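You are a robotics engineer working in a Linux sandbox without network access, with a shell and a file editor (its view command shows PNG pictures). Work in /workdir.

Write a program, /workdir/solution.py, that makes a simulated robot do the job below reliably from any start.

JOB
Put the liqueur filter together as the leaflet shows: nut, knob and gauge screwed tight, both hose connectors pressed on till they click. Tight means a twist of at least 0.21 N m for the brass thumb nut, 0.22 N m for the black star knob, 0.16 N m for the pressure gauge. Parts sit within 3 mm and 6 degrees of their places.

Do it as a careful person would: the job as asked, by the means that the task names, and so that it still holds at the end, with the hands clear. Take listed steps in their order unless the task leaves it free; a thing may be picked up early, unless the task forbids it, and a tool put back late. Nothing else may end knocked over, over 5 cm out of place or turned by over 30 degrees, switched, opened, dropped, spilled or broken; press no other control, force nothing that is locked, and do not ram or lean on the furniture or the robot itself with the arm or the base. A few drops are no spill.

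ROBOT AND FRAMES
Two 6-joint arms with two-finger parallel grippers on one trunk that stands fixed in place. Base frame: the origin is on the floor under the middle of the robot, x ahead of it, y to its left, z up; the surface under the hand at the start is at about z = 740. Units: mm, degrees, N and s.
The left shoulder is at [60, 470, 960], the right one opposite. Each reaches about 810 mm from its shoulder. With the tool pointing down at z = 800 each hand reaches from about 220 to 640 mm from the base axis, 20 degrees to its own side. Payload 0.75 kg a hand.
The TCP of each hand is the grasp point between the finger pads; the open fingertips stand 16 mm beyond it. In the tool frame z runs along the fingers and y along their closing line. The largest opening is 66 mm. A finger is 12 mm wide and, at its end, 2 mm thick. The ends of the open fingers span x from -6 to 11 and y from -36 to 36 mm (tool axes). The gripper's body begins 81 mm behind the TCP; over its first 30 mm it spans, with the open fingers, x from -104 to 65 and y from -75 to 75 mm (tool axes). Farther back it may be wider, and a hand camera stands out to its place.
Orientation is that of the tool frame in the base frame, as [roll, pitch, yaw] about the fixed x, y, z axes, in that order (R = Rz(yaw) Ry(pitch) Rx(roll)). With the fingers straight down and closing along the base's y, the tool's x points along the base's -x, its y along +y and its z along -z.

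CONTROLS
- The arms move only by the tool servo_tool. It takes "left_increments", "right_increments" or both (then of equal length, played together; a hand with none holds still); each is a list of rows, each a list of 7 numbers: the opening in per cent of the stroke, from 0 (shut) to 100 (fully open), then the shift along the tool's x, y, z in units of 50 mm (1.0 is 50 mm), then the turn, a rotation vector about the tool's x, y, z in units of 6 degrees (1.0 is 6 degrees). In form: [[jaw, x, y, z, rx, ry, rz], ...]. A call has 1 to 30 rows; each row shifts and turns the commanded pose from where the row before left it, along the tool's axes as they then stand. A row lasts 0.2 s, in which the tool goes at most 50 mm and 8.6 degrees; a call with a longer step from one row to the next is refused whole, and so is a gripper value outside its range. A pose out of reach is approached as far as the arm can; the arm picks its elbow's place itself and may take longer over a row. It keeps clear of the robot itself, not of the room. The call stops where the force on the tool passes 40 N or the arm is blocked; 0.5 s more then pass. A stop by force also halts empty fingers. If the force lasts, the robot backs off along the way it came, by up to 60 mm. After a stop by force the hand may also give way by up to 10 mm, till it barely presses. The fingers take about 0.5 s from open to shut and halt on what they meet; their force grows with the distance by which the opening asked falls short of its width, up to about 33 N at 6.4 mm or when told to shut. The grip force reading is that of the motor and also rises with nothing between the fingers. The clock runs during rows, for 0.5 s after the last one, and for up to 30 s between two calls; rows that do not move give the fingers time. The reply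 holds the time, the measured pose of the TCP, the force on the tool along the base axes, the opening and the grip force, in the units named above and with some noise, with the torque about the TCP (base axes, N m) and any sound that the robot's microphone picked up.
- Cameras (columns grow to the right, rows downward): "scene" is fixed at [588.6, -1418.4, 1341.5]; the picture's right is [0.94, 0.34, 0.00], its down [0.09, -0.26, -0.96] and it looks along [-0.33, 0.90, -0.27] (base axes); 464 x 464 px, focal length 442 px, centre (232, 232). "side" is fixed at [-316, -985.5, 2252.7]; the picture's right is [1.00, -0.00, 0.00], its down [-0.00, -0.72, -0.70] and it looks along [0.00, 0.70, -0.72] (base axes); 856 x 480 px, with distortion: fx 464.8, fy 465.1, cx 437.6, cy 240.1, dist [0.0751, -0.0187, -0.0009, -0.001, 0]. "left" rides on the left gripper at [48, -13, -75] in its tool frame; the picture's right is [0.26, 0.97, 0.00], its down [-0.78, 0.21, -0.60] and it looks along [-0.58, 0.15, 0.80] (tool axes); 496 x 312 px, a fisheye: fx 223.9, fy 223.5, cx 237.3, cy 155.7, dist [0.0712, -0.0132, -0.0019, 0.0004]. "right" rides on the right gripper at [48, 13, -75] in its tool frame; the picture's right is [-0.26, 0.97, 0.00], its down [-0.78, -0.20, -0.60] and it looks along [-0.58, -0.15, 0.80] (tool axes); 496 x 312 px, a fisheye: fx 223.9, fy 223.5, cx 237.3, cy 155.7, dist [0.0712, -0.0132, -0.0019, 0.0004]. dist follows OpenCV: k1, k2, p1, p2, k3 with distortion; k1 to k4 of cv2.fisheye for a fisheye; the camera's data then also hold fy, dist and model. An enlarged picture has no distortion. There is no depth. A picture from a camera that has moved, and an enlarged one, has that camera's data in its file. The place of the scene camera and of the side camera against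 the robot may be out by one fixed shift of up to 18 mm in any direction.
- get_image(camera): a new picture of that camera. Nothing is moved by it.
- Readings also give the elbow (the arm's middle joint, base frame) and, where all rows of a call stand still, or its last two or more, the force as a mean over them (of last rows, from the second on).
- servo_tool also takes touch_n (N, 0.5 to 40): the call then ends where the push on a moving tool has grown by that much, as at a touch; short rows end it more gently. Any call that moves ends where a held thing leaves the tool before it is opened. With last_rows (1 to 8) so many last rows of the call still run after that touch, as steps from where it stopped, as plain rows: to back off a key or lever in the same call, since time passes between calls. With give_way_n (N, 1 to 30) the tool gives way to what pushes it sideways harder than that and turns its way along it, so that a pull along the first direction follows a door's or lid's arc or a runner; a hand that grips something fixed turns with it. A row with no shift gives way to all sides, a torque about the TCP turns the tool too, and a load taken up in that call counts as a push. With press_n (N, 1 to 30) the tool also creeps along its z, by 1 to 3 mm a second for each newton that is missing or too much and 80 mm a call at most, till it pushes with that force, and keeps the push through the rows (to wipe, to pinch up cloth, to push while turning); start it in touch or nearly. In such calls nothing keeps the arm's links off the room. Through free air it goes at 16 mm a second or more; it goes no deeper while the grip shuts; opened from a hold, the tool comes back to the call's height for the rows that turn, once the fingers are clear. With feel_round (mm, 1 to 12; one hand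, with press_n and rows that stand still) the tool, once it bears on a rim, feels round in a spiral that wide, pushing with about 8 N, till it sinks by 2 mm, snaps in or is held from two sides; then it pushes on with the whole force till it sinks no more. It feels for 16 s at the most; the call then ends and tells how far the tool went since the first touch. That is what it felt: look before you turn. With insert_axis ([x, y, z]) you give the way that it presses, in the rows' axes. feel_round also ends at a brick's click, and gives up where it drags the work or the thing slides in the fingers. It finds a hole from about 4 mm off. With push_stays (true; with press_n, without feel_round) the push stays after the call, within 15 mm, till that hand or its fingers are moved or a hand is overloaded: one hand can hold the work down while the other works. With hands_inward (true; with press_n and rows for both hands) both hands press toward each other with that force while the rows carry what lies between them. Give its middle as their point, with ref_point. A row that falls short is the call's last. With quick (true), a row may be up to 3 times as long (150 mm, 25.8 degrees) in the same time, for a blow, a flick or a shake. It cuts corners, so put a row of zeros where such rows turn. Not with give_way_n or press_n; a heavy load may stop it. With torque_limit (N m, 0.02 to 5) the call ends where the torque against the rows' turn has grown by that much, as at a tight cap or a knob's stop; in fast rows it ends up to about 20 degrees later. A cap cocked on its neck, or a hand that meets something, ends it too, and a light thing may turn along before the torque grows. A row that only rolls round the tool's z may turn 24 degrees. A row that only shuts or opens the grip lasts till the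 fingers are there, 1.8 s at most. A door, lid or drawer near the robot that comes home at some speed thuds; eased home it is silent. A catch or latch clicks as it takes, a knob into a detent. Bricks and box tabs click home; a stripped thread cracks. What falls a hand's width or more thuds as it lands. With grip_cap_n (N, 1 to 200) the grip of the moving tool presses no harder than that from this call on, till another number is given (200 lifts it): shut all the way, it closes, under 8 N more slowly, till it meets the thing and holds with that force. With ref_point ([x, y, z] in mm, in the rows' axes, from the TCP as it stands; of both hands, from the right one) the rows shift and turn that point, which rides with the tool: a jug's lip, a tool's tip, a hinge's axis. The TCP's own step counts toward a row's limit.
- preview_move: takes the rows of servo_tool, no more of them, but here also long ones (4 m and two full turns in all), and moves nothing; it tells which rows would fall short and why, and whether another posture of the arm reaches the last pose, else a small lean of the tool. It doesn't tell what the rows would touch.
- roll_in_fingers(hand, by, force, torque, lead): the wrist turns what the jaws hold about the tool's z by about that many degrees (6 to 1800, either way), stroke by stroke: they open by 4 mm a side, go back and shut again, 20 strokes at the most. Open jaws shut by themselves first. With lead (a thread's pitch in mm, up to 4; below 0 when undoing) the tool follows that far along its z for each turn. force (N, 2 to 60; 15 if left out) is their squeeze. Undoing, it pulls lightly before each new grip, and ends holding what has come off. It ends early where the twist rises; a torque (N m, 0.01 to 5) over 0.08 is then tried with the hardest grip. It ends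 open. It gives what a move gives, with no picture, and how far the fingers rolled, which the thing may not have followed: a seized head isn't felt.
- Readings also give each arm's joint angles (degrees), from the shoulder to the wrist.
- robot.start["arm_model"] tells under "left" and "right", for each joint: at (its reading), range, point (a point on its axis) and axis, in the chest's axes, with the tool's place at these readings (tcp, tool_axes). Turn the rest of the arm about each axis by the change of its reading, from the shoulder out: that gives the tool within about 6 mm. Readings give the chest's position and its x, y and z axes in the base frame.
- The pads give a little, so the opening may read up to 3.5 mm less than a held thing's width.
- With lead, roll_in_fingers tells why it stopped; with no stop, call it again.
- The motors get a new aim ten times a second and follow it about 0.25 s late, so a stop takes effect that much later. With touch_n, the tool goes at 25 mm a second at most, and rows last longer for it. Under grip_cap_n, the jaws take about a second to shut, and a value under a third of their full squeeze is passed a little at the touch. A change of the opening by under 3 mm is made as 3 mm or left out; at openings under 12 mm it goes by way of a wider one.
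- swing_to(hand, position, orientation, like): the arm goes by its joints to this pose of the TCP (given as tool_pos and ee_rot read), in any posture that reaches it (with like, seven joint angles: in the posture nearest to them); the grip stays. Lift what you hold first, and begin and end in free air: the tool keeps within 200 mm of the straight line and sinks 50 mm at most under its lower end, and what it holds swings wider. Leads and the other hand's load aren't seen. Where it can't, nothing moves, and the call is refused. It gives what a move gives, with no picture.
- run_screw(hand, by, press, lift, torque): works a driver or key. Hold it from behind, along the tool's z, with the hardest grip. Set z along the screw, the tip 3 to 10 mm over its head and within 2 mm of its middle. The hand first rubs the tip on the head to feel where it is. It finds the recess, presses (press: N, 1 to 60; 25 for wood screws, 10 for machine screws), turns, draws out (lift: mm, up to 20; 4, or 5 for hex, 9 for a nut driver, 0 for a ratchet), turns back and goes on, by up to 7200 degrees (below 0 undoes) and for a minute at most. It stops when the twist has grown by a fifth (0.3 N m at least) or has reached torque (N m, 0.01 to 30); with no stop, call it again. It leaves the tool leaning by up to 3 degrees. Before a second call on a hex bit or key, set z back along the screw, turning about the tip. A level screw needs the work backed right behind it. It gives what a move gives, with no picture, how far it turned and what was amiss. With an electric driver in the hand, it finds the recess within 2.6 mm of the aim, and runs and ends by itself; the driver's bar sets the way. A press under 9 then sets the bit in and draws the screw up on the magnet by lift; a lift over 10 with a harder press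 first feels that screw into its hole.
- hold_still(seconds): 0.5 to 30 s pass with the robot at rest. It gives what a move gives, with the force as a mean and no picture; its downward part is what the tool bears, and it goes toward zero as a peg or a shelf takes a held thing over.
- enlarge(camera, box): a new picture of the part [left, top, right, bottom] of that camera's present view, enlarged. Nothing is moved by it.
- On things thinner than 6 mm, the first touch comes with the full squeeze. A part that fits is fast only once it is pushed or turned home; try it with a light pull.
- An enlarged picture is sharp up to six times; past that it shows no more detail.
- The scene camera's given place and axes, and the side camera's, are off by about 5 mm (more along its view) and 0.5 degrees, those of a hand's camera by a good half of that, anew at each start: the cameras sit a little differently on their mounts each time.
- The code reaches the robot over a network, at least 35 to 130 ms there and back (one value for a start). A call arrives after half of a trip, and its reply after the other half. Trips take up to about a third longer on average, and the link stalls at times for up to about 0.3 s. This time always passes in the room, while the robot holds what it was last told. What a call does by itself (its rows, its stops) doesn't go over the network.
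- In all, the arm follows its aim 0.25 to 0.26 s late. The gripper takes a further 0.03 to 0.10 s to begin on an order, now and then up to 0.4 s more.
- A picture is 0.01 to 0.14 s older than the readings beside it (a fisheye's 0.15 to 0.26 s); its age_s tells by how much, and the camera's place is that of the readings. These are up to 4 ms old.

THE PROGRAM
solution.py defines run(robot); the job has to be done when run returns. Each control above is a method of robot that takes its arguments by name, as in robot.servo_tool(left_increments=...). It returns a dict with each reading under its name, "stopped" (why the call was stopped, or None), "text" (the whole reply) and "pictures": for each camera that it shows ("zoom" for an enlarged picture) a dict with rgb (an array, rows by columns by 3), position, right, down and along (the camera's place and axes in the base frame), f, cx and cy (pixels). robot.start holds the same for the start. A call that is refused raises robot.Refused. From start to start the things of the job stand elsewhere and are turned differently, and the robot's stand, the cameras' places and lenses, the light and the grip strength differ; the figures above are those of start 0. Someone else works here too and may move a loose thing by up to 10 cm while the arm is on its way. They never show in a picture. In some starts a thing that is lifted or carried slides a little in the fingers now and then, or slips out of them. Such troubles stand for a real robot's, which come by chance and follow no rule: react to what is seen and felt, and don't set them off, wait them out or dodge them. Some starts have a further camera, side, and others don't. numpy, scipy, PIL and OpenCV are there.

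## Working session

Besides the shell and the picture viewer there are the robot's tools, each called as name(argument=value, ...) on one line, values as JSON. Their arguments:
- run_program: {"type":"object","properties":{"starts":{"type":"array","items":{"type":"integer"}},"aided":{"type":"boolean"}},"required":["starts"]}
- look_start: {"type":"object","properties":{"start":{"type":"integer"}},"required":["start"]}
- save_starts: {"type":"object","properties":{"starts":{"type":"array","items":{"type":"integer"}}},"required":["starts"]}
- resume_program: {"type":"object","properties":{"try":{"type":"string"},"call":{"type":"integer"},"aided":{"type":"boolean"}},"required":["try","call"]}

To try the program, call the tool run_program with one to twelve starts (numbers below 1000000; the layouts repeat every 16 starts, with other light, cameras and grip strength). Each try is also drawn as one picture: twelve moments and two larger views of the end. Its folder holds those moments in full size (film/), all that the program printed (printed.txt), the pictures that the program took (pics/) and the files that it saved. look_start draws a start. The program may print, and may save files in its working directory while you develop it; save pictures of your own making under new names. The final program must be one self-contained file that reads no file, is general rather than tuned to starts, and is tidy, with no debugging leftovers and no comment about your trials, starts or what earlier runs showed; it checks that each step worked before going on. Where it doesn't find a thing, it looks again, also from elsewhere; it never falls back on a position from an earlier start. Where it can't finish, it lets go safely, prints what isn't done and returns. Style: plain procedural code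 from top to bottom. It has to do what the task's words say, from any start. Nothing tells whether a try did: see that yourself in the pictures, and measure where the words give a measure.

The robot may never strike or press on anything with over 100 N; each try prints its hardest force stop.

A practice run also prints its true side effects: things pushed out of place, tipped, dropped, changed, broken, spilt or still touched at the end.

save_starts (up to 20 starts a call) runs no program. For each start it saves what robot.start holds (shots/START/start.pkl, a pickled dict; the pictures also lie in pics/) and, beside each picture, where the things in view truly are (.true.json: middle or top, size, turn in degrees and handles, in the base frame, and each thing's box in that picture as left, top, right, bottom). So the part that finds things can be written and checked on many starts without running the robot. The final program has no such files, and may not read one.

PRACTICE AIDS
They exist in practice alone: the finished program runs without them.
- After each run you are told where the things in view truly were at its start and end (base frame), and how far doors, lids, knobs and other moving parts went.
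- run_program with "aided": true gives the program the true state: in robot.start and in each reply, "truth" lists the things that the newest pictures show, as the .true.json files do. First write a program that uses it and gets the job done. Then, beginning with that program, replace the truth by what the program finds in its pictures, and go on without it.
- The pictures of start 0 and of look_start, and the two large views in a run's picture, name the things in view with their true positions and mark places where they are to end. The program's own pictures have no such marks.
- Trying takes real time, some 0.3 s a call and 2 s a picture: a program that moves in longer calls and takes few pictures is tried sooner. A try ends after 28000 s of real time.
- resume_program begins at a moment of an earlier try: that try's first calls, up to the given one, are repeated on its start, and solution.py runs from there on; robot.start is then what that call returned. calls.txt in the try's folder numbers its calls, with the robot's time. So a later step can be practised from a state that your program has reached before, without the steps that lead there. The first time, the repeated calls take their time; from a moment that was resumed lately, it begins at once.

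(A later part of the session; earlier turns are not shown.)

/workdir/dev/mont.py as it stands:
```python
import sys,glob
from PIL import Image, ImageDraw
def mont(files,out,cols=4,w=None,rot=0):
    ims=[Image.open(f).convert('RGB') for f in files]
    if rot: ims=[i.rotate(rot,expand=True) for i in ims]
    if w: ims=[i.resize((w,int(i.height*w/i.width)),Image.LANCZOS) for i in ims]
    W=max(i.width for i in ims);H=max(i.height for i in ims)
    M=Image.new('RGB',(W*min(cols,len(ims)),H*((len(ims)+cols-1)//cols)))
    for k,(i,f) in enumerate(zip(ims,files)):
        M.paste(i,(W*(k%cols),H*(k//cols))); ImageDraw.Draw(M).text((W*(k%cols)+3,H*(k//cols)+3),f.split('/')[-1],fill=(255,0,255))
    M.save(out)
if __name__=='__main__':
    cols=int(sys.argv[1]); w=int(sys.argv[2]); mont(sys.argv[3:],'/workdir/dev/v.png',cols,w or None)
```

```bash
cd /workdir && sed -n '/^DONE 9/,/^DONE 10/p' runs/029_start58/log.txt | awk 'NR>75' | grep -v "turn<tighten" | awk '/^TWIST/{printf "%s/%s@%s y%s z%s | ", $2,$4,$6,$(NF-4),$(NF-2); next}{print ""; print substr($0,1,150)}' | grep -v '^$' | grep -vE "settle<|creep<" | cut -c1-420 | head -120
```

```text
0.01/0.06@40.9 y-39 z900 | 0.04/0.11@39.1 y-41 z900 | 0.06/0.11@37.1 y-42 z900 | 0.05/0.12@35.3 y-44 z900 | 0.07/0.13@33.5 y-46 z900 | 0.05/0.12@31.6 y-47 z900 | 0.04/0.11@29.5 y-49 z900 | 0.03/0.10@27.6 y-51 z900 | 0.05/0.12@25.6 y-52 z900 | 
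TIGHT False 225 0.09
  640 899s l set_jaw<screw<fit_in r3 T[  2.3  -0.5 175.1] F[-2.  2. -1.] Tz-0.03 w46.2  
  642 904s l turn<screw<fit_in r15 T[  3.3  -4.5 176.5] F[-4.  3. -1.] Tz-0.05 w46.2  
  645 908s l set_jaw<screw<fit_in r3 T[ -0.1  -2.2 170.6] F[-3.  2.  0.] Tz-0.02 w35.9  
0.07/-0.03@-92.4 y-55 z900 | 0.03/-0.09@-95.1 y-57 z900 | 0.10/0.07@-97.4 y-60 z900 | 0.03/-0.08@-100.2 y-62 z900 | 0.02/-0.10@-102.9 y-65 z900 | 0.08/0.09@-105.1 y-67 z900 | 0.05/-0.04@-107.7 y-70 z900 | 0.02/-0.10@-110.1 y-72 z900 | 0.03/-0.09@-112.8 y-75 z900 | 0.06/-0.06@-115.1 y-77 z900 | 0.05/0.01@-117.6 y-80 z900 | 0.03/-0.03@-120.1 y-82 z900 | 0.06/-0.04@-122.5 y-84 z900 | 0.03/-0.08@-124.9 y-87 z900 | 0.05/-
TIGHT False 75 0.09
0.06/0.00@-134.4 y0.06] z[-6.7 | 
  683 926s l set_jaw<screw<fit_in r3 T[ -0.6   1.6 169.7] F[-5.  5. -1.] Tz-0.04 w45.6  
  685 933s l turn<screw<fit_in r28 T[  4.8   3.8 173.6] F[-5.  4. -1.] Tz0.02 w45.6  
  689 938s l set_jaw<screw<fit_in r3 T[ -0.3   0.3 171.3] F[-4.  3.  1.] Tz-0.09 w36.5  
  692 948s l turn<screw<fit_in r40 T[ -1.1  -0.9 170.5] F[-5.  3. -2.] Tz0.01 w36.5  
0.03/-0.04@-160.6 y0.05] z[-5.3 | 
  693 950s l set_jaw<screw<fit_in r3 T[ -1.9  -1.6 170.4] F[-2.  2.  0.] Tz-0.01 w45.6  
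  696 959s l turn<screw<fit_in r35 T[ -1.6   0.5 173.2] F[-3.  4. -1.] Tz0.05 w45.6  
  699 963s l set_jaw<screw<fit_in r3 T[  0.1   0.6 171.1] F[ 6. -5.  0.] Tz0.09 w36.7  
  702 978s l turn<screw<fit_in r40 T[ -1.9  -2.  170.7] F[-2.  0.  0.] Tz-0.11 w36.2  
0.10/0.13@-160.1 y0.08] z[-2.2 | 
  703 979s l set_jaw<screw<fit_in r3 T[ -0.9  -2.3 174.9] F[-5.  4. -2.] Tz-0.04 w45.4  
  706 988s l turn<screw<fit_in r32 T[  0.2  -2.7 179.7] F[-5.  4. -1.] Tz0.05 w45.4  
  709 992s l set_jaw<screw<fit_in r3 T[ -0.1   0.3 169.3] F[-3.  4.  1.] Tz-0.06 w36.2  
  712 1006s l turn<screw<fit_in r40 T[ -2.1  -1.9 168. ] F[-7.  6. -1.] Tz-0.02 w35.9  
0.06/-0.00@-160.3 y0.07] z[-6.9 | 
  713 1008s l set_jaw<screw<fit_in r3 T[ -1.4  -0.5 168.2] F[-5.  4. -0.] Tz-0.08 w45.9  
  716 1017s l turn<screw<fit_in r34 T[  1.7   2.3 171.4] F[-4.  4. -1.] Tz0.03 w45.9  
  721 1022s l set_jaw<screw<fit_in r3 T[ -0.1  -0.  169.5] F[ 2. -2. -1.] Tz-0.01 w36.7  
  724 1033s l turn<screw<fit_in r40 T[ -1.7  -2.1 168.8] F[-5.  4.  1.] Tz-0.05 w36.7  
0.08/0.04@-160.1 y0.09] z[-4.7 | 
  725 1034s l set_jaw<screw<fit_in r3 T[ -2.1  -1.5 170.8] F[-1.  1. -0.] Tz-0.05 w45.9  
  728 1043s l turn<screw<fit_in r34 T[ -0.8   0.8 177.4] F[-4.  5. -1.] Tz0.05 w45.9  
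  730 1046s l set_jaw<screw<fit_in r3 T[  0.2   0.7 169.3] F[ 4. -2.  0.] Tz0.04 w36.2  
  733 1062s l turn<screw<fit_in r40 T[ -2.3  -2.1 169. ] F[-4.  3.  0.] Tz-0.07 w36.5  
0.11/0.04@-160.4 y0.13] z[-3.7 | 
  734 1063s l set_jaw<screw<fit_in r3 T[ -0.2  -0.7 169. ] F[-2.  2. -1.] Tz-0.05 w45.6  
  737 1072s l turn<screw<fit_in r34 T[  0.7   0.9 179.2] F[-3.  3. -1.] Tz0.02 w45.6  
  742 1078s l set_jaw<screw<fit_in r3 T[  1.1   3.4 183.2] F[-0. -0.  1.] Tz-0.04 w0.0  
TROUBLE it isn't between the fingers screw<fit_in
  743 1079s l set_jaw<draw_back<free_hands r3 T[  1.    3.6 183.2] F[ 2. -2.  0.] Tz-0.02 w25.1  
  744 1081s l glide<draw_back<free_hands r3 T[  1.5   3.  196.3] F[-4.  4. -1.] Tz-0.04 w25.1  
  745 1083s l travel<look_down_on<find_base r8 T[ 70.1 -17.4 330.4] F[ 3. -3.  1.] Tz0.02 w25.1  
  746 1084s l set_jaw<look_down_on<find_base r3 T[ 70.2 -17.4 330.4] F[ 3. -2.  1.] Tz0.05 w65.9  
  748 1086s l travel<look_down_on<sightings_of r5 T[  8.5 -28.5 282.6] F[-4.  4. -2.] Tz-0.09 w65.9  
BASE (array([469.5,  82.3, 739.4]), np.float64(178.5), array([-0., -0.])) ([472.0, 83.0, 819.0], 179.0)
PIN black star knob m0.60 s0.85 (array([-0.4, -0. ,  0.8]), np.float64(0.6)) err[-2.  -0.7 -0.7] tilt 0.6/0 true on base [ -0.   0. 157.]
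TURN left 8 378.0 618.0
  751 1090s l travel<reach_round<screw r16 T[  8.5   3.5 236. ] F[-3.  3. -1.] Tz-0.06 w52.9  
BASE (array([470. ,  81.7, 740.5]), np.float64(178.6), array([-0.,  0.])) ([472.0, 83.0, 819.0], 179.0)
  753 1092s l glide<reach_round<screw r5 T[  5.5   0.3 194.5] F[-0.  0.  1.] Tz0.04 w52.9  
PIN black star knob m0.48 s0.74 (array([-0.1, -0.8,  0.5]), np.float64(0.3)) err[-1.9 -0.5 -1. ] tilt 0.3/0 true on base [ -0.   0. 157.]
  755 1094s l glide<reach_round<screw r6 T[  2.3  -0.1 172.6] F[ 0. -0.  1.] Tz-0.03 w52.9  
  756 1097s l turn<screw<fit_in r11 T[  0.4  -0.3 170.8] F[-4.  4. -1.] Tz0.01 w52.9  
  757 1098s l set_jaw<screw<fit_in r3 T[ -0.3   0.3 171.2] F[ 1. -1.  5.] Tz0.05 w37.0  
  760 1109s l turn<screw<fit_in r40 T[ -1.1  -1.2 169.8] F[-4.  3.  1.] Tz-0.14 w37.0  
0.11/0.17@-163.6 y0.08] z[-3.6 | 
  761 1110s l set_jaw<screw<fit_in r3 T[ -2.5  -1.5 169.9] F[-1.  0.  0.] Tz-0.05 w45.1  
  764 1119s l turn<screw<fit_in r33 T[ -0.   -1.5 168.1] F[-5.  5. -2.] Tz0.02 w45.1  
  768 1124s l set_jaw<screw<fit_in r3 T[  0.2   1.  169.3] F[-1.  1.  3.] Tz0.01 w36.5  
  771 1134s l turn<screw<fit_in r40 T[ -1.1  -2.2 168.4] F[ 1. -2.  5.] Tz0.10 w36.5 row 3 (left hand): the torque grew by the amount asked; the comma
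0.30/0.28@-119.1 y94 z896 | 0.26/0.30@-120.3 y93 z896 | 0.33/0.35@-121.9 y91 z896 | 0.28/0.24@-123.6 y90 z896 | 0.26/0.21@-125.2 y88 z896 | 0.28/0.22@-126.9 y87 z896 | 0.29/0.23@-128.5 y85 z896 | 0.21/0.14@-129.7 y84 z896 | 0.31/0.35@-131.1 y83 z896 | 0.31/0.31@-132.4 y82 z896 | 0.30/0.31@-133.5 y81 z896 | 0.36/0.38@-134.8 y79 z896 | 0.33/0.31@-136.0 y78 z896 | 0.30/0.33@-137.3 y77 z896 | 0.26/0.20@-138.8 y76 z896 | 
TIGHT False 49 0.1
  808 1151s l set_jaw<screw<fit_in r3 T[ -0.5  -1.1 166.9] F[-4.  3.  0.] Tz-0.03 w45.4  
  810 1155s l turn<screw<fit_in r8 T[  0.6  -3.7 162.8] F[ 5. -4.  0.] Tz0.02 w45.4  
  815 1161s l set_jaw<screw<fit_in r3 T[ -0.3  -2.6 171.4] F[-4.  3. -0.] Tz-0.15 w36.7  
0.28/0.22@-95.6 y71 z896 | 0.33/0.32@-97.9 y69 z896 | 0.26/0.26@-100.4 y66 z896 | 0.29/0.24@-102.5 y65 z896 | 0.27/0.21@-104.6 y63 z896 | 0.35/0.29@-106.8 y61 z896 | 0.30/0.28@-108.9 y60 z896 | 0.40/0.37@-110.9 y58 z896 | 0.31/0.29@-112.8 y57 z896 | 0.26/0.26@-114.9 y56 z896 | 0.19/0.11@-117.4 y54 z896 | 0.35/0.35@-119.4 y52 z896 | 0.29/0.22@-121.6 y50 z896 | 0.38/0.36@-123.7 y49 z896 | 0.43/0.44@-125.5 y47 z896 | 0.
TIGHT True 74 0.1
  849 1178s l set_jaw<screw<fit_in r3 T[ -4.1  -2.6 172.3] F[-2.  1.  0.] Tz-0.06 w45.4  
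  851 1181s l turn<screw<fit_in r5 T[ -5.9 -10.1 171.3] F[ 4. -1. -0.] Tz0.09 w45.6  
  853 1183s l set_jaw<screw<fit_in r3 T[ -0.4  -1.8 172.5] F[-4.  4.  0.] Tz0.06 w36.2  
0.27/0.21@-95.3 y45 z896 | 0.30/0.25@-97.2 y43 z896 | 0.28/0.22@-99.1 y41 z896 | 0.28/0.22@-100.9 y39 z896 | 0.28/0.22@-102.6 y38 z896 | 0.33/0.27@-104.4 y36 z896 | 0.36/0.30@-106.2 y34 z896 | 0.36/0.31@-108.0 y33 z896 | 0.33/0.27@-109.7 y31 z896 | 0.33/0.30@-111.6 y29 z896 | 0.37/0.31@-113.3 y28 z896 | 0.33/0.28@-115.2 y26 z896 | 0.38/0.33@-116.9 y24 z896 | 0.39/0.33@-118.7 y23 z896 | 0.41/0.35@-120.4 y21 z896 | 0.4
TIGHT True 74 0.1
  887 1200s l set_jaw<screw<fit_in r3 T[ -1.7  -1.8 172.3] F[-5.  4. -1.] Tz-0.04 w46.2  
TROUBLE a pose is out of reach glide<screw<fit_in
  889 1202s l bear<relax<draw_back r5 T[  0.5  -3.4 171.7] F[-2.  2. -0.] Tz-0.05 w46.2  
  890 1204s l set_jaw<draw_back<free_hands r3 T[ -0.3  -2.5 171.6] F[ 0. -0.  1.] Tz0.01 w55.1  
  891 1206s l glide<draw_back<free_hands r6 T[ -3.8  -4.9 210.1] F[-5.  4. -1.] Tz0.03 w55.1  
  892 1207s l travel<look_down_on<find_base r6 T[ 32.6 -54.7 336. ] F[ 5. -4.  2.] Tz0.02 w55.1  
  893 1209s l set_jaw<look_down_on<find_base r3 T[ 32.4 -54.7 335.9] F[ 6. -4.  3.] Tz0.05 w65.9  
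  895 1211s l travel<look_down_on<sightings_of r6 T[ 33.1   1.8 292. ] F[ 0. -0.  1.] Tz-0.05 w65.9  
BASE (array([470.1,  82.9, 739.6]), np.float64(178.5), array([-0., -0.])) ([472.0, 83.0, 819.0], 179.0)
PIN black star knob m0.56 s0.77 (array([-0.2,  0.2, -0.9]), np.float64(0.2)) err[-1.7 -0.3 -1.4] tilt 0.2/0 true on base [ -0.   0. 156.]
TURN left 8 378.0 618.0
  898 1216s l travel<reach_round<screw r23 T[ 11.6  -0.5 236.7] F[ 0. -0.  1.] Tz0.06 w52.1  
BASE (array([469.8,  83.1, 740. ]), np.float64(178.8), array([-0.,  0.])) ([472.0, 83.0, 819.0], 179.0)
  900 1218s l glide<reach_round<screw r5 T[  3.8   0.6 196.7] F[ 1. -0.  1.] Tz0.03 w52.1  
PIN black star knob m0.52 s0.77 (array([-0.4,  0.6, -1. ]), np.float64(0.2)) err[-1.8 -0.5 -1.5] tilt 0.2/0 true on base [ -0.   0. 156.]
  902 1220s l glide<reach_round<screw r7 T[  2.8   1.  169. ] F[ 0. -0.  1.] Tz-0.02 w52.1  
  903 1223s l turn<screw<fit_in r11 T[  0.9   1.5 169.4] F[-4.  4. -1.] Tz0.04 w52.1  
  905 1226s l set_jaw<screw<fit_in r3 T[ -0.1   2.3 169.7] F[-2.  1.  2.] Tz0.00 w37.0  
  907 1228s l turn<screw<fit_in r40 T[  0.1   2.5 169.4] F[ 5. -5.  4.] Tz0.31 w37.0 row 2 (left hand): the torque grew by the amount asked; the comma
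0.25/0.31@74.3 y17 z896 | 0.26/0.30@73.2 y16 z896 | 0.24/0.28@72.5 y15 z896 | 0.27/0.31@71.5 y15 z896 | 0.41/0.35@70.6 y14 z896 | 0.19/0.21@69.4 y13 z896 | 0.33/0.32@68.5 y12 z896 | 0.40/0.41@67.8 y12 z896 | 0.24/0.30@67.0 y11 z896 | 0.29/0.31@66.0 y10 z896 | 0.11/0.16@64.9 y10 z896 | 0.26/0.26@63.7 y9 z896 | 0.32/0.35@62.7 y8 z896 | 0.38/0.40@61.8 y7 z896 | 0.35/0.35@61.0 y6 z896 | 0.33/0.32@60.2 y6 z896 | 0.28/0.31
TIGHT False 242 0.08
  944 1246s l set_jaw<screw<fit_in r3 T[  0.1   1.7 168.7] F[ 2. -1.  0.] Tz-0.01 w45.1  
  946 1252s l turn<screw<fit_in r21 T[ -0.1  -1.6 166.5] F[-4.  4. -1.] Tz-0.04 w45.1  
  949 1256s l set_jaw<screw<fit_in r3 T[ -0.4  -1.3 172. ] F[ 1. -0. -0.] Tz-0.01 w36.7  
0.17/0.12@-93.8 y4 z896 | 0.12/0.12@-95.7 y4 z896 | 0.16/0.14@-97.3 y4 z896 | 0.17/0.13@-99.0 y4 z896 | 0.28/0.30@-100.5 y3 z896 | 0.26/0.22@-102.1 y2 z896 | 0.22/0.17@-103.7 y2 z896 | 0.29/0.32@-105.1 y1 z896 | 0.36/0.34@-106.7 y0 z896 | 0.28/0.23@-107.8 y-1 z896 | 0.31/0.24@-109.1 y-2 z896 | 0.36/0.30@-110.4 y-3 z896 | 0.36/0.38@-111.8 y-4 z896 | 0.34/0.27@-113.0 y-5 z896 | 0.29/0.21@-114.4 y-6 z896 | 0.39/0.30@-11
TIGHT False 75 0.08
0.33/0.26@-118.7 y0.35] z[-7.9 | 
  987 1274s l set_jaw<screw<fit_in r3 T[ -3.6  -0.8 175.9] F[-6.  4. -1.] Tz0.00 w45.9  
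  989 1276s l turn<screw<fit_in r4 T[ -5.7  -0.8 179.5] F[ 6. -3. -0.] Tz0.05 w45.9  
  992 1280s l set_jaw<screw<fit_in r3 T[ -0.4   0.  171.6] F[ 2. -1. -0.] Tz-0.01 w36.7  
0.36/0.30@-94.0 y-12 z896 | 0.35/0.31@-95.9 y-13 z896 | 0.33/0.31@-98.1 y-15 z896 | 0.40/0.37@-100.0 y-17 z896 | 0.38/0.33@-101.9 y-19 z896 | 0.44/0.47@-103.6 y-21 z896 | 0.43/0.46@-105.3 y-22 z896 | 
TIGHT True 75 0.08
  1008 1289s l set_jaw<screw<fit_in r3 T[ -0.3  -0.6 171.7] F[-1.  1. -1.] Tz-0.04 w45.6  
  1010 1291s l turn<screw<fit_in r2 T[  3.1   0.6 172.9] F[ 6. -4.  0.] Tz0.03 w45.6  
  1013 1295s l set_jaw<screw<fit_in r3 T[ -0.6   0.1 171.4] F[-1.  0.  0.] Tz0.00 w35.9  
0.30/0.25@-95.7 y-23 z896 | 0.33/0.28@-97.4 y-24 z896 | 0.36/0.30@-99.1 y-25 z896 | 0.39/0.32@-100.9 y-26 z896 | 0.41/0.38@-102.7 y-28 z896 | 0.39/0.32@-104.3 y-29 z896 | 
TIGHT True 74 0.08
  1027 1303s l set_jaw<screw<fit_in r3 T[ -2.1   0.5 173.1] F[-5.  4. -1.] Tz-0.08 w45.9  
  1029 1306s l glide<screw<fit_in r6 T[ -6.1  -9.4 240.3] F[-5.  4. -2.] Tz0.05 w45.9  
BASE (array([469.7,  83. , 739.8]), np.float64(178.5), array([ 0., -0.])) ([472.0, 83.0, 819.0], 179.0)
PIN black star knob m0.58 s0.85 (array([-0.5,  0.2, -0.9]), np.float64(0.2)) err[-1.8 -0.2 -1.4] tilt 0.2/0 true on base [ -0.   0. 156.]
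TRUE black star knob [ -0.    0.  145.5] tilt 0 yaw -29.0 base [472.0, 83.0, 819.0] 179.0
DONE 10 black star knob 1306
```

```bash
cd /workdir && for s in 58 49 52; do grep -E "^TRUE" runs/029_start$s/log.txt | grep -E "ring|nut|bell|knob" | cut -c1-130; echo; done; for s in 49 50 51 52 53 54 56 57 59 61 62; do echo "== $s"; sed -n '/^DONE 9/,/^DONE 10/p' runs/029_start$s/log.txt | awk '/^TWIST.*yaw/{printf "%s y%s| ", $2,$(NF-4); next} /^TIGHT/{print $0}' | tail -2 | cut -c1-330; done
```

```text
TRUE red seal ring [ 0.  0. 31.] tilt 1 yaw -175.0 base [471.0, 82.0, 819.0] 179.0
TRUE red seal ring [ 0. -1. 26.] tilt 0 yaw -174.0 base [471.0, 82.0, 819.0] 179.0
TRUE brass thumb nut [  0.   -1.  109.5] tilt 7 yaw 106.0 base [471.0, 82.0, 819.0] 179.0
TRUE brass thumb nut [  0.    0.  101.5] tilt 0 yaw 99.0 base [471.0, 82.0, 819.0] 179.0
TRUE clear filter bell [-0.   1.  34.5] tilt 2 yaw 39.0 base [471.0, 82.0, 819.0] 179.0
TRUE clear filter bell [ 1.   1.  34.5] tilt 2 yaw 39.0 base [471.0, 82.0, 819.0] 179.0
TRUE black star knob [  0.    0.  150.5] tilt 0 yaw -130.0 base [471.0, 82.0, 819.0] 179.0
TRUE black star knob [ -0.    0.  145.5] tilt 0 yaw -29.0 base [472.0, 83.0, 819.0] 179.0

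TRUE red seal ring [ 0.  0. 31.] tilt 1 yaw -40.0 base [426.0, -145.0, 819.0] 33.0
TRUE red seal ring [ 0.  0. 26.] tilt 0 yaw -40.0 base [426.0, -145.0, 819.0] 33.0
TRUE brass thumb nut [  0.    0.  107.5] tilt 0 yaw -171.0 base [426.0, -145.0, 819.0] 33.0
TRUE brass thumb nut [  0.    0.  101.5] tilt 0 yaw -173.0 base [426.0, -145.0, 819.0] 33.0
TRUE clear filter bell [ 1.4  0.3 33.5] tilt 0 yaw -18.0 base [426.0, -145.0, 819.0] 33.0
TRUE clear filter bell [ 1.4  0.3 33.5] tilt 0 yaw -18.0 base [426.0, -145.0, 819.0] 33.0
TRUE black star knob [  0.    0.  150.5] tilt 0 yaw 153.0 base [426.0, -145.0, 819.0] 33.0
TRUE black star knob [  0.    0.  144.5] tilt 0 yaw 138.0 base [426.0, -145.0, 819.0] 33.0

TRUE red seal ring [ 1.8  1.3 32. ] tilt 2 yaw -35.0 base [451.0, -35.0, 819.0] -100.0
TRUE red seal ring [-0.  0. 26.] tilt 0 yaw -35.0 base [451.0, -35.0, 819.0] -100.0
TRUE brass thumb nut [ -0.    0.  107.5] tilt 0 yaw -87.0 base [451.0, -35.0, 819.0] -100.0
TRUE brass thumb nut [ -0.    0.  101.5] tilt 0 yaw -95.0 base [451.0, -35.0, 819.0] -100.0
TRUE clear filter bell [ 0.2 -1.  34.5] tilt 2 yaw 161.0 base [451.0, -35.0, 819.0] -100.0
TRUE clear filter bell [-0.6 -2.1 34.5] tilt 1 yaw 159.0 base [451.0, -35.0, 819.0] -100.0
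TRUE black star knob [ -0.    0.  150.5] tilt 0 yaw -122.0 base [451.0, -35.0, 819.0] -100.0
TRUE black star knob [ -0.    0.  144.5] tilt 0 yaw -136.0 base [451.0, -35.0, 819.0] -100.0

== 49
0.20 y154| 0.21 y153| 0.28 y151| 0.27 y149| 0.31 y147| 0.37 y145| 0.42 y143| 0.43 y141| TIGHT True 183 0.07
0.46 y140| 0.48 y139| TIGHT True 74 0.07
== 50
0.17 y-2| 0.17 y-4| 0.27 y-6| 0.29 y-9| 0.30 y-11| 0.39 y-13| 0.43 y-15| TIGHT True 193 0.07
0.40 y-16| 0.36 y-16| 0.25 y-16| 0.35 y-16| 0.48 y-17| 0.47 y-19| TIGHT True 75 0.07
== 51
0.25 y-118| 0.25 y-119| 0.31 y-121| 0.34 y-122| 0.32 y-124| 0.39 y-125| 0.41 y-127| 0.45 y-128| TIGHT True 67 0.09
0.46 y-130| 0.48 y-131| TIGHT True 74 0.09
== 52
0.17 y-117| 0.19 y-119| 0.17 y-121| 0.24 y-123| 0.26 y-124| 0.29 y-126| 0.30 y-127| 0.31 y-128| 0.35 y-130| 0.41 y-131| 0.39 y-132| 0.45 y-133| 0.46 y-134| TIGHT True 74 0.09
0.48 y-135| 0.48 y-136| TIGHT True 75 0.09
== 53
0.26 y-105| 0.30 y-107| 0.38 y-109| 0.43 y-112| 0.50 y-114| TIGHT True 208 0.08
0.51 y-115| 0.50 y-116| TIGHT True 74 0.08
== 54
0.37 y-65| 0.40 y-65| 0.39 y-65| TIGHT True 30 0.08
0.39 y-67| 0.46 y-68| TIGHT True 75 0.08
== 56
0.25 y41| 0.30 y38| 0.27 y35| 0.36 y33| 0.46 y31| 0.45 y28| TIGHT True 168 0.08
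0.51 y27| 0.60 y24| TIGHT True 74 0.08
== 57
0.40 y-66| 0.46 y-68| TIGHT True 178 0.07
0.50 y-70| 0.56 y-72| TIGHT True 74 0.07
== 59
0.20 y130| 0.19 y129| 0.22 y127| 0.26 y125| 0.31 y124| 0.35 y122| 0.41 y121| 0.37 y120| 0.39 y119| 0.44 y118| 0.41 y117| 0.44 y116| 0.52 y115| TIGHT True 79 0.12
0.35 y115| 0.38 y115| 0.31 y115| 0.23 y115| 0.20 y115| 0.25 y115| 0.42 y115| 0.46 y115| 0.55 y114| TIGHT True 75 0.12
== 61
0.27 y-15| 0.35 y-17| 0.38 y-20| 0.45 y-22| TIGHT True 190 0.07
0.33 y-22| 0.24 y-22| 0.39 y-22| 0.44 y-24| TIGHT True 74 0.07
== 62
0.22 y119| 0.24 y118| 0.26 y117| 0.26 y116| 0.25 y116| 0.29 y115| 0.29 y114| 0.31 y114| 0.33 y113| 0.30 y113| 0.33 y113| 0.33 y112| 0.35 y111| 0.34 y111| 0.37 y110| 0.38 y110| 0.36 y109| 0.38 y108| TIGHT True 180 0.09
0.43 y107| 0.46 y105| TIGHT True 75 0.09
```

```bash
cd /workdir && for s in 49 50 51 52 53 54 56 57 58 59 61 62; do echo "== $s $(grep -E '^PLAN clear' runs/029_start$s/log.txt | tail -1 | cut -c22-60)"; sed -n '/^DONE 8/,/^DONE 9/p' runs/029_start$s/log.txt | grep -E "^(TRUE|PIN|PUT|HAND)" | tail -5 | sed 's/clear filter bell//; s/np.float64//; s/array//' | cut -c1-150; done
```

```text
== 49 l right lean 5.0 z103.0 open 48 cost 0.
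HAND True m0.39 s0.75 G[ 5.9  0.1 59.9] ax[-0.08  0.   -1.  ] err[-1.2  2.8 -0.8] tilt 0.3/0 true on base [ -1.4  -0.3 226. ]
PUT True 33.6 drop 0
TRUE  [ 1.4  0.3 33.5] tilt 0 yaw -18.0 base [426.0, -145.0, 819.0] 33.0
PIN  m0.50 s0.64 (([1.5, 0.9, 0.6]), (0.7)) err[-1.6  2.1  1.1] tilt 0.7/0 true on base [ 1.4  0.3 89. ]
TRUE  [ 1.4  0.3 33.5] tilt 0 yaw -18.0 base [426.0, -145.0, 819.0] 33.0
== 50 l right lean 35.0 z105.5 open 48 cost 3
HAND True m0.26 s0.58 G[29.1 -0.7 53.8] ax[-0.56  0.03 -0.83] err[ 0.5 -1.7 -0.3] tilt 0.7/2 true on base [  4.    4.2 222. ]
PUT True 32.4 drop 0
TRUE  [ 0.2  1.  34.5] tilt 1 yaw -27.0 base [404.0, 88.0, 819.0] -77.0
PIN  m0.52 s0.67 (([ 1.5, -1. ,  0.9]), (0.5)) err[0.2 0.5 0.4] tilt 0.5/0 true on base [ 1.  -0.2 90. ]
TRUE  [ 1.  -0.2 34.5] tilt 0 yaw -27.0 base [404.0, 88.0, 819.0] -77.0
== 51 l right lean 15.0 z103.0 open 48 cost 0
HAND True m0.23 s0.52 G[14.1  0.2 58.2] ax[-0.26 -0.   -0.97] err[ 4.9  6.8 -1.3] tilt 0.7/1 true on base [  3.1  -5.6 226. ]
PUT True 32.5 drop 0
TRUE  [-1.2 -0.8 33.5] tilt 0 yaw -38.0 base [467.0, -61.0, 819.0] 10.0
PIN  m0.40 s0.53 (([ 0.1,  0.9, -0.1]), (0.8)) err[4.2 6.8 0.4] tilt 0.8/0 true on base [-0.2 -1.  89. ]
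TRUE  [-0.2 -1.  33.5] tilt 0 yaw -38.0 base [467.0, -61.0, 819.0] 10.0
== 52 l left lean 45.0 z105.5 open 48 cost 5.
HAND True m0.20 s0.51 G[37.2 -0.1 48. ] ax[-0.69 -0.01 -0.73] err[-1.7  3.3 -0.9] tilt 0.4/1 true on base [ -0.5   3.  231. ]
PUT True 33.5 drop 0
TRUE  [ 0.2 -1.  34.5] tilt 2 yaw 161.0 base [451.0, -35.0, 819.0] -100.0
PIN  m0.34 s0.47 (([-1.8, -1.2, -0.5]), (0.8)) err[ 0.   3.2 -1.1] tilt 0.8/1 true on base [-0.6 -2.1 90. ]
TRUE  [-0.6 -2.1 34.5] tilt 1 yaw 159.0 base [451.0, -35.0, 819.0] -100.0
== 53 l right lean 5.0 z103.0 open 48 cost 0.
HAND True m0.25 s0.55 G[ 7.2  0.4 58.7] ax[-0.1  -0.01 -0.99] err[2.  5.8 1.2] tilt 0.6/0 true on base [  3.6  -2.  224. ]
PUT True 35.4 drop 0
TRUE  [ 0.   0.  33.5] tilt 0 yaw 110.0 base [401.0, -147.0, 819.0] -137.0
PIN  m0.43 s0.60 (([-1.1,  0.3,  1.2]), (0.5)) err[2.2 6.4 1.7] tilt 0.5/0 true on base [ 0.7  0.7 89. ]
TRUE  [ 0.7  0.7 33.5] tilt 0 yaw 110.0 base [401.0, -147.0, 819.0] -137.0
== 54 l right lean -75.0 z62.0 open 66.0 cost
PUT True 36.3 drop 0
TRUE  [-1.   1.  40.5] tilt 1 yaw -20.0 base [399.0, -15.0, 819.0] 1.0
PIN  m0.42 s0.64 (([-1.8,  2.7, -0.9]), (0.4)) err[-1.5 -2.5 -1.4] tilt 0.4/1 true on base [-1.  1. 90.]
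PIN  m0.30 s0.39 (([ 0.2, -1.6, -1.3]), (1.7)) err[ 0.2 -4.4 -1.8] tilt 1.7/1 true on base [-1.  1. 90.]
TRUE  [-1.   1.  34.5] tilt 1 yaw -20.0 base [399.0, -15.0, 819.0] 1.0
== 56 l right lean 5.0 z103.0 open 48 cost 0.
HAND True m0.27 s0.63 G[ 6.5  0.1 60. ] ax[-0.09 -0.   -1.  ] err[-9.1  3.3 -1.4] tilt 0.4/0 true on base [ -1.1   1.9 227. ]
PUT True 32.7 drop 0
TRUE  [ 0.3 -1.4 33.5] tilt 0 yaw -8.0 base [401.0, -86.0, 819.0] 124.0
PIN  m0.31 s0.60 (([ 0.9, -1.6, -0.8]), (0.6)) err[-8.   3.  -0.3] tilt 0.6/0 true on base [ 0.8 -0.6 89. ]
TRUE  [ 0.8 -0.6 33.5] tilt 0 yaw -8.0 base [401.0, -86.0, 819.0] 124.0
== 57 l right lean 30.0 z103.0 open 48 cost 3
HAND True m0.24 s0.56 G[25.1 -0.2 53.5] ax[-0.49  0.01 -0.87] err[ 3.6  0.4 -0.2] tilt 0.6/2 true on base [  1.9   1.1 224. ]
PUT True 33.9 drop 0
TRUE  [ 0.   0.  34.5] tilt 1 yaw -139.0 base [418.0, 73.0, 819.0] -93.0
PIN  m0.50 s0.65 (([ 0.7, -1.5, -0.2]), (0.6)) err[ 2.8  1.4 -0.7] tilt 0.6/1 true on base [ 0.1 -1.  90. ]
TRUE  [ 0.1 -1.  34.5] tilt 1 yaw -140.0 base [418.0, 73.0, 819.0] -93.0
== 58 l right lean 40.0 z105.5 open 48 cost 4
HAND True m0.23 s0.52 G[33.3  0.1 51.4] ax[-0.63  0.01 -0.77] err[-1.6 -1.7 -0.8] tilt 0.2/2 true on base [ -5.   -0.1 229. ]
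PUT True 32.8 drop 0
TRUE  [-0.   1.  34.5] tilt 2 yaw 39.0 base [471.0, 82.0, 819.0] 179.0
PIN  m0.42 s0.54 (([-0.6,  1.4,  0.9]), (0.6)) err[-0.6 -0.   0.4] tilt 0.6/2 true on base [ 1.  1. 90.]
TRUE  [ 1.   1.  34.5] tilt 2 yaw 39.0 base [471.0, 82.0, 819.0] 179.0
== 59 l right lean 40.0 z105.5 open 48 cost 5
HAND True m0.19 s0.45 G[33.6 -0.  54. ] ax[-0.62 -0.   -0.79] err[ 1.6  1.6 -1.9] tilt 0.9/3 true on base [ -5.9  -1.6 226. ]
PUT True 31.5 drop 0
TRUE  [ 1.8  2.2 34.5] tilt 2 yaw 62.0 base [456.0, -15.0, 819.0] 174.0
PIN  m0.38 s0.53 (([1.4, 2.1, 0.2]), (1.3)) err[ 1.4  0.6 -0.3] tilt 1.3/2 true on base [ 1.9  1.2 90. ]
TRUE  [ 1.9  1.2 34.5] tilt 2 yaw 62.0 base [456.0, -15.0, 819.0] 174.0
== 61 l right lean 15.0 z103.0 open 48 cost 0
HAND True m0.37 s0.65 G[14.7  0.2 58.2] ax[-0.26 -0.   -0.96] err[-5.5 -3.1 -1. ] tilt 0.6/1 true on base [ -5.8   0.6 225. ]
PUT True 32.1 drop 0
TRUE  [ 0.9  0.4 34.5] tilt 0 yaw 169.0 base [376.0, 6.0, 819.0] 155.0
PIN  m0.42 s0.60 (([ 0.3, -0.8, -0.9]), (0.4)) err[-4.7 -3.1 -0.4] tilt 0.4/0 true on base [ 1.3 -0.5 89. ]
TRUE  [ 1.3 -0.5 33.5] tilt 0 yaw 169.0 base [376.0, 6.0, 819.0] 155.0
== 62 l right lean 40.0 z105.5 open 48 cost 5
HAND True m0.24 s0.56 G[33.4  0.2 50.7] ax[-0.63  0.01 -0.78] err[ 4.7 -3.7 -0.5] tilt 0.2/1 true on base [ -3.8   3.2 229. ]
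PUT True 32.4 drop 0
TRUE  [-0.2  1.  34.5] tilt 1 yaw 90.0 base [419.0, 34.0, 819.0] 167.0
PIN  m0.34 s0.48 (([ 1. ,  0.2, -2.7]), (0.7)) err[ 5.  -3.  -2.2] tilt 0.7/0 true on base [ 0.7  1.2 89. ]
TRUE  [ 0.7  1.2 33.5] tilt 0 yaw 90.0 base [419.0, 34.0, 819.0] 167.0
```

```bash
cd /workdir && for s in 58 59 49; do sed -n '/^DONE 8/,/^DONE 9/p' runs/029_start$s/log.txt | grep -B1 -E "^(HAND|PIN|BASE)" | grep -E "^  [0-9]" | awk '{print $1}' | tr '\n' ' '; echo; done; ls runs/029_start58/o05[0-5]*.jpg; ls runs/029_start59/*.jpg | awk -F/ '{print $3}' | tr '\n' ' ' | cut -c1-1800
```

```text
520 523 525 548 
671 688 691 693 718 
506 509 511 528 
runs/029_start58/o0509_base.jpg
runs/029_start58/o0510_pin.jpg
runs/029_start58/o0514_look.jpg
runs/029_start58/o0516_look.jpg
runs/029_start58/o0521_hand.jpg
runs/029_start58/o0524_base.jpg
runs/029_start58/o0526_hand.jpg
runs/029_start58/o0549_base.jpg
runs/029_start58/o0550_pin.jpg
runs/029_start58/o0554_look.jpg
runs/029_start58/o0556_look.jpg
o0123_look.jpg o0125_look.jpg o0131_hand.jpg o0135_base.jpg o0137_hand.jpg o0150_base.jpg o0151_pin.jpg o0153_base.jpg o0154_pin.jpg o0158_look.jpg o0160_look.jpg o0166_hand.jpg o0169_base.jpg o0171_hand.jpg o0183_base.jpg o0184_pin.jpg o0187_look.jpg o0189_look.jpg o0201_hand.jpg o0204_base.jpg o0206_hand.jpg o0220_base.jpg o0221_pin.jpg o0224_look.jpg o0226_look.jpg o0232_hand.jpg o0235_base.jpg o0237_hand.jpg o0252_base.jpg o0253_pin.jpg o0256_look.jpg o0258_look.jpg o0265_hand.jpg o0268_base.jpg o0270_hand.jpg o0283_base.jpg o0284_pin.jpg o0287_look.jpg o0289_look.jpg o0294_hand.jpg o0297_base.jpg o0299_hand.jpg o0312_base.jpg o0313_pin.jpg o0316_look.jpg o0318_look.jpg o0324_hand.jpg o0327_base.jpg o0329_hand.jpg o0352_base.jpg o0353_pin.jpg o0356_look.jpg o0358_look.jpg o0363_hand.jpg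 o0366_base.jpg o0368_hand.jpg o0385_base.jpg o0386_pin.jpg o0390_look.jpg o0392_look.jpg o0399_hand.jpg o0402_base.jpg o0404_hand.jpg o0422_base.jpg o0424_pin.jpg o0503_base.jpg o0504_pin.jpg o0506_base.jpg o0508_pin.jpg o0655_base.jpg o0656_pin.jpg o0660_look.jpg o0662_look.jpg o0672_hand.jpg o0682_look.jpg o0684_look.jpg o0689_hand.jpg o0692_base.jpg o0694_hand.jpg o0719_base.jpg o0720_pin.jpg o0723_look.jpg o0725_look.jpg o0731_hand.jpg o0734_base.jpg o0736_hand.jpg o0745_base.jpg o0747_pin.jpg o0975_base.jpg o0976_pin.jpg o0979_look.jpg o0981_look.jpg o0989_hand.jpg o0992_base.jpg o0994_hand.jpg o1007_base.jpg o1009_pin.jpg o1016_base.jpg o1017_pin.jpg o1019_base.jpg o1020_pin.jpg o1022_base.jpg o1023_pin.jpg o1070_look.jpg o1110_look.jpg o1112_look.jpg o1119_hand.jpg o1122_base.jpg o1124_hand.jpg o1133_base.jpg o1135_pin.jpg o1261_base.jpg o1262_pin.jpg o1265_look.jpg o1267_look.jpg o1272_hand.jpg o1280_look.jpg o1282_look.jpg o1287_hand.jpg o1290_base.jpg o1292_hand.jpg o1306_b
```

```bash
cd /workdir && cat dev/src/s3_vision.py
```

```text
# ---------------------------------------------------------------- pictures

def project(pic, points):
    """Pixels of points given in the camera's frame."""
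    x, y, z = points[..., 0], points[..., 1], points[..., 2]
    if pic.dist is None:
        scale = 1 / np.maximum(z, 1e-3)
    else:
        r = np.hypot(x, y) + 1e-9
        t = np.arctan2(r, z)
        scale = t * np.polyval([*pic.dist[::-1], 1], t * t) / r
    return np.stack([pic.cx + pic.f * x * scale, pic.cy + pic.fy * y * scale], -1)


def pixels(pic, points):
    return project(pic, carry(inverse(pic.T), points))


def rays(pic, uv):
    """Directions, in the base frame, in which pixels look."""
    a = (np.asarray(uv, float) - [pic.cx, pic.cy]) / [pic.f, pic.fy]
    r = np.linalg.norm(a, axis=-1, keepdims=True) + 1e-9
    if pic.dist is None:
        t = np.arctan(r)
    else:
        t = r.copy()
        for _ in range(6):
            t = r / np.polyval([*pic.dist[::-1], 1], t * t)
    return np.concatenate([a / r * np.sin(t), np.cos(t)], -1) @ pic.T[:3, :3].T


def on_level(pic, uv, z):
    d = rays(pic, uv)
    return pic.T[:3, 3] + d * (z - pic.T[2, 3]) / np.minimum(d[..., 2:], -1e-3)


def lens_of(data):
    return Bag(f=data["f"], fy=data.get("fy", data["f"]), cx=data["cx"], cy=data["cy"], size=np.array(data["rgb"].shape[1::-1]),
               dist=np.array(data["dist"]) if data.get("model") == "fisheye" else None)


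def eye(arm, fix=None):
    """The hand camera's pose in the tool's frame."""
    fix = arm.fix if fix is None else fix
    return shifted(arm.mount, fix[6:9]) @ pose(from_rotvec(fix[9:]), 0)


def aimed_lens(arm, T):
    """The hand camera as it would be with the tool at T."""
    return Bag(**vars(arm.lens), T=T @ eye(arm))


def develop(arm, data):
    pic = lens_of(data)
    pic.arm, pic.rgb, pic.width, pic.tone = arm, data["rgb"], arm.width, None
    pic.q = backward(arm, camera_pose(data) @ inverse(arm.mount))
    pic.tool = forward(arm, pic.q + arm.fix[:6])
    pic.T = pic.tool @ eye(arm)
    pic.soft = 16 * np.sqrt(cv2.GaussianBlur(pic.rgb.astype(np.float32), (0, 0), 0.8) + 6)
    pic.covered = finger_mask(pic)
    return pic


def photo(arm):
    return develop(arm, S.robot.get_image(camera=arm.name)["pictures"][arm.name])


def closeup(arm, points, margin=6):
    """An enlarged picture that takes in the given points."""
    uv = pixels(aimed_lens(arm, tool(arm)), points)
    size = arm.lens.size
    low, high = np.clip(uv.min(0) - margin, 0, size), np.clip(uv.max(0) + margin, 0, size)
    half = np.clip((high - low).max() / 2, 40, 130)
    middle = np.clip((low + high) / 2, half, size - half)
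    box = [int(v) for v in (*(middle - half), *(middle + half))]
    return develop(arm, S.robot.enlarge(camera=arm.name, box=box)["pictures"]["zoom"])


def finger_hulls(width):
    """Corner points of the convex pieces of both fingers, in the tool's frame."""
    return [[[x, side * (width / 2 + y), z] for x0, x1, y0, y1, z in piece for x in (x0, x1) for y in (y0, y1)]
            for side in (1, -1) for piece in FINGER]


def finger_mask(pic):
    mask = np.zeros(pic.rgb.shape[:2], np.uint8)
    share = np.linspace(0, 1, 9)[:, None, None, None]
    for hull in np.array(finger_hulls(pic.width)):
        points = carry(inverse(eye(pic.arm)), (hull[:, None] * share + hull[None] * (1 - share)).reshape(-1, 3))
        uv = np.clip(project(pic, points[points[:, 2] > 8]), -3000, 3000)
        cv2.fillConvexPoly(mask, cv2.convexHull(uv.astype(np.int32)), 1)
    reach = int(pic.f * 0.035)
    dark = cv2.GaussianBlur(pic.rgb.max(2), (0, 0), 1.0) < 70
    mask = (cv2.dilate(mask, np.ones((2 * reach + 1,) * 2, np.uint8)) & dark) | cv2.erode(mask, np.ones((reach,) * 2, np.uint8))
    if pic.dist is not None:
        v, u = np.indices(mask.shape)
        mask |= np.hypot(u - pic.cx, v - pic.cy) > 250
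    return cv2.dilate(mask, np.ones((7, 7), np.uint8)) > 0


def in_sight(pic, uv):
    ok = (uv > 3).all(-1) & (uv < pic.size - 3).all(-1)
    at = np.where(ok[..., None], uv, 0).astype(int)
    return ok & ~pic.covered[at[..., 1], at[..., 0]]


def look_up(image, uv):
    uv = (uv - 0.5).astype(np.float32)
    return cv2.remap(image, uv[..., 0], uv[..., 1], cv2.INTER_LINEAR, borderMode=cv2.BORDER_REPLICATE)


# ---------------------------------------------------------------- fitting shapes to edges

def shape_of(rims=(), walls=(), lines=(), solids=(), block=None):
    """Rims (x, y, z, radius), round walls (x, y, z0, z1, r0, r1) and lines give edges; solids and a block hide them."""
    points, tangents = [np.zeros((0, 3))], [np.zeros((0, 3))]
    for x, y, z, r in rims:
        a = np.linspace(0, 2 * np.pi, int(10 + 2 * r), endpoint=False)
        points.append(np.c_[x + r * np.cos(a), y + r * np.sin(a), 0 * a + z])
        tangents.append(np.c_[-np.sin(a), np.cos(a), 0 * a])
    for a, b in np.array(lines, float).reshape(-1, 2, 3):
        count = int(3 + np.linalg.norm(b - a) / 7)
        points.append(a + (np.arange(count)[:, None] + 0.5) / count * (b - a))
        tangents.append(np.tile(unit(b - a), (count, 1)))
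    strips = [(x, y, z0 + t * (z1 - z0), r0 + t * (r1 - r0), (r1 - r0) / (z1 - z0), side)
              for x, y, z0, z1, r0, r1 in walls for count in [int(3 + (z1 - z0) / 3)]
              for t in (np.arange(count) + 0.5) / count for side in (1, -1)]
    return Bag(points=np.vstack(points), tangents=np.vstack(tangents), strips=np.array(strips).reshape(-1, 6),
               solids=list(solids), block=block)


def hidden(shape, points, viewpoint):
    d = viewpoint - points
    d[abs(d) < 1e-6] = 1e-6
    out = np.zeros(len(points), bool)
    flat = d[:, 0] ** 2 + d[:, 1] ** 2
    for x, y, z0, z1, r in shape.solids:
        px, py = points[:, 0] - x, points[:, 1] - y
        b = px * d[:, 0] + py * d[:, 1]
        square = b * b - flat * (px * px + py * py - (r - 0.25) ** 2)
        root = np.sqrt(np.maximum(square, 0))
        t0, t1 = (z0 + 0.25 - points[:, 2]) / d[:, 2], (z1 - 0.25 - points[:, 2]) / d[:, 2]
        enter = np.maximum(np.maximum((-b - root) / flat, np.minimum(t0, t1)), 0)
        out |= (square > 0) & (np.minimum(np.minimum((root - b) / flat, np.maximum(t0, t1)), 1) > enter)
    if shape.block is not None:
        t0, t1 = (np.add(shape.block[0], 0.3) - points) / d, (np.subtract(shape.block[1], 0.3) - points) / d
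        out |= np.minimum(np.maximum(t0, t1).min(1), 1) > np.maximum(np.minimum(t0, t1).max(1), 0)
    return out


def outline(pic, shape, T, screens=()):
    """The edge points of a shape at T that the picture can show, their pixels and the edges' normals."""
    viewpoint = carry(inverse(T), pic.T[:3, 3])
    x, y, z, r, slope, side = shape.strips.T
    cosine = (r + slope * (viewpoint[2] - z)) / (np.hypot(viewpoint[0] - x, viewpoint[1] - y) + 1e-6)
    a = np.arctan2(viewpoint[1] - y, viewpoint[0] - x) + side * np.arccos(np.clip(cosine, -1, 1))
    seen = abs(cosine) < 0.97
    points = np.vstack([shape.points, np.c_[x + r * np.cos(a), y + r * np.sin(a), z][seen]])
    tangents = np.vstack([shape.tangents, np.c_[slope * np.cos(a), slope * np.sin(a), 0 * a + 1][seen]])
    keep = ~hidden(shape, points, viewpoint)
    points, tangents = carry(T, points[keep]), tangents[keep] @ T[:3, :3].T
    uv = pixels(pic, points)
    keep = in_sight(pic, uv)
    for other, place in screens:
        keep &= ~hidden(other, carry(inverse(place), points), carry(inverse(place), pic.T[:3, 3]))
    along = pixels(pic, points[keep] + 0.1 * tangents[keep]) - uv[keep]
    return points[keep], uv[keep], along[:, ::-1] * [1, -1] / (np.linalg.norm(along, axis=1, keepdims=True) + 1e-9)


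def nearest_edges(pic, uv, normals, span):
    """How far along each normal the best edge lies, and how much it can be trusted."""
    s = np.arange(-span - 1, span + 1.01, 0.5)
    line = uv[:, None] + s[:, None] * normals[:, None]
    across = 1.3 * (normals[:, ::-1] * [1, -1])[:, None]
    profile = (look_up(pic.soft, line - across) + look_up(pic.soft, line) + look_up(pic.soft, line + across)) / 3
    slope = np.linalg.norm(profile[:, 2:] - profile[:, :-2], axis=2)
    inner, s = slope[:, 1:-1], s[2:-2]
    merit = ((inner >= slope[:, :-2]) & (inner > slope[:, 2:])) * np.minimum(inner, 22) * np.exp(-(s / span) ** 2)
    k, best = np.arange(len(uv)), merit.argmax(1)
    before, peak, after = slope[k, best], slope[k, best + 1], slope[k, best + 2]
    offset = s[best] + 0.25 * (before - after) / np.minimum(before - 2 * peak + after, -1e-6)
    return offset, (merit.max(1) > 0) * np.clip((peak - 2.0) / 6, 0, 1)


def twist_between(A, B):
    """Turn (degrees, about A's origin) and shift that take pose A to pose B."""
    return np.r_[to_rotvec(B[:3, :3] @ A[:3, :3].T), B[:3, 3] - A[:3, 3]]


def fit(pics, shape, T, spans, doubt, screens=(), anchor=None):
    """Pulls a shape onto the edges of pictures, searching spans millimetres wide.

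    doubt says by how much (degrees about, millimetres along the base axes) it may leave the anchor pose."""
    anchor = T if anchor is None else anchor
    prior = np.diag(1 / np.array(doubt, float) ** 2)
    result = Bag(T=T, score=0.0, count=0, info=0 * prior)
    for span in spans:
        found = []
        for pic in pics:
            points, uv, normals = outline(pic, shape, T, screens)
            if len(points) > 5:
                reach = float(np.clip(span * pic.f / np.linalg.norm(T[:3, 3] - pic.T[:3, 3]), 2.0, 30.0))
                offset, trust = nearest_edges(pic, uv, normals, reach)
                found.append((pic, carry(inverse(T), points), uv + offset[:, None] * normals, normals, trust, reach))
        if not found:
            return result
        for _ in range(2):
            info, pull, good = 0 * prior, np.zeros(6), []
            for pic, local, edge, normals, trust, reach in found:
                points = carry(T, local)
                uv = pixels(pic, points + 0.05 * np.eye(4, 3)[:, None])
                miss = ((edge - uv[3]) * normals).sum(1)
                G = ((uv[:3] - uv[3]) * normals).sum(2).T / 0.05
                J = np.c_[np.radians(np.cross(points - T[:3, 3], G)), G]
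                soft = max(0.25 * reach, 0.6)
                weight = trust / (1 + (miss / soft) ** 2) / (2.5 * soft) ** 2
                info, pull = info + J.T @ (J * weight[:, None]), pull + J.T @ (weight * miss)
                good.append(trust * np.exp(-(miss / (1.5 * soft)) ** 2))
            step = np.linalg.solve(info + prior, pull + prior @ twist_between(T, anchor))
            T = pose(from_rotvec(step[:3]) @ T[:3, :3], T[:3, 3] + step[3:])
        good = np.concatenate(good)
        result = Bag(T=T, score=float(good.mean()), count=len(good), info=info)
    return result
```

```bash
cd /workdir && python3 dev/mont.py 3 496 runs/029_start58/o0526_hand.jpg runs/029_start58/o0550_pin.jpg runs/029_start59/o0694_hand.jpg runs/029_start59/o0720_pin.jpg runs/029_start58/o0549_base.jpg $(ls runs/029_start49/o05[23]*_pin.jpg | head -1)
```

```text
(no output)
```

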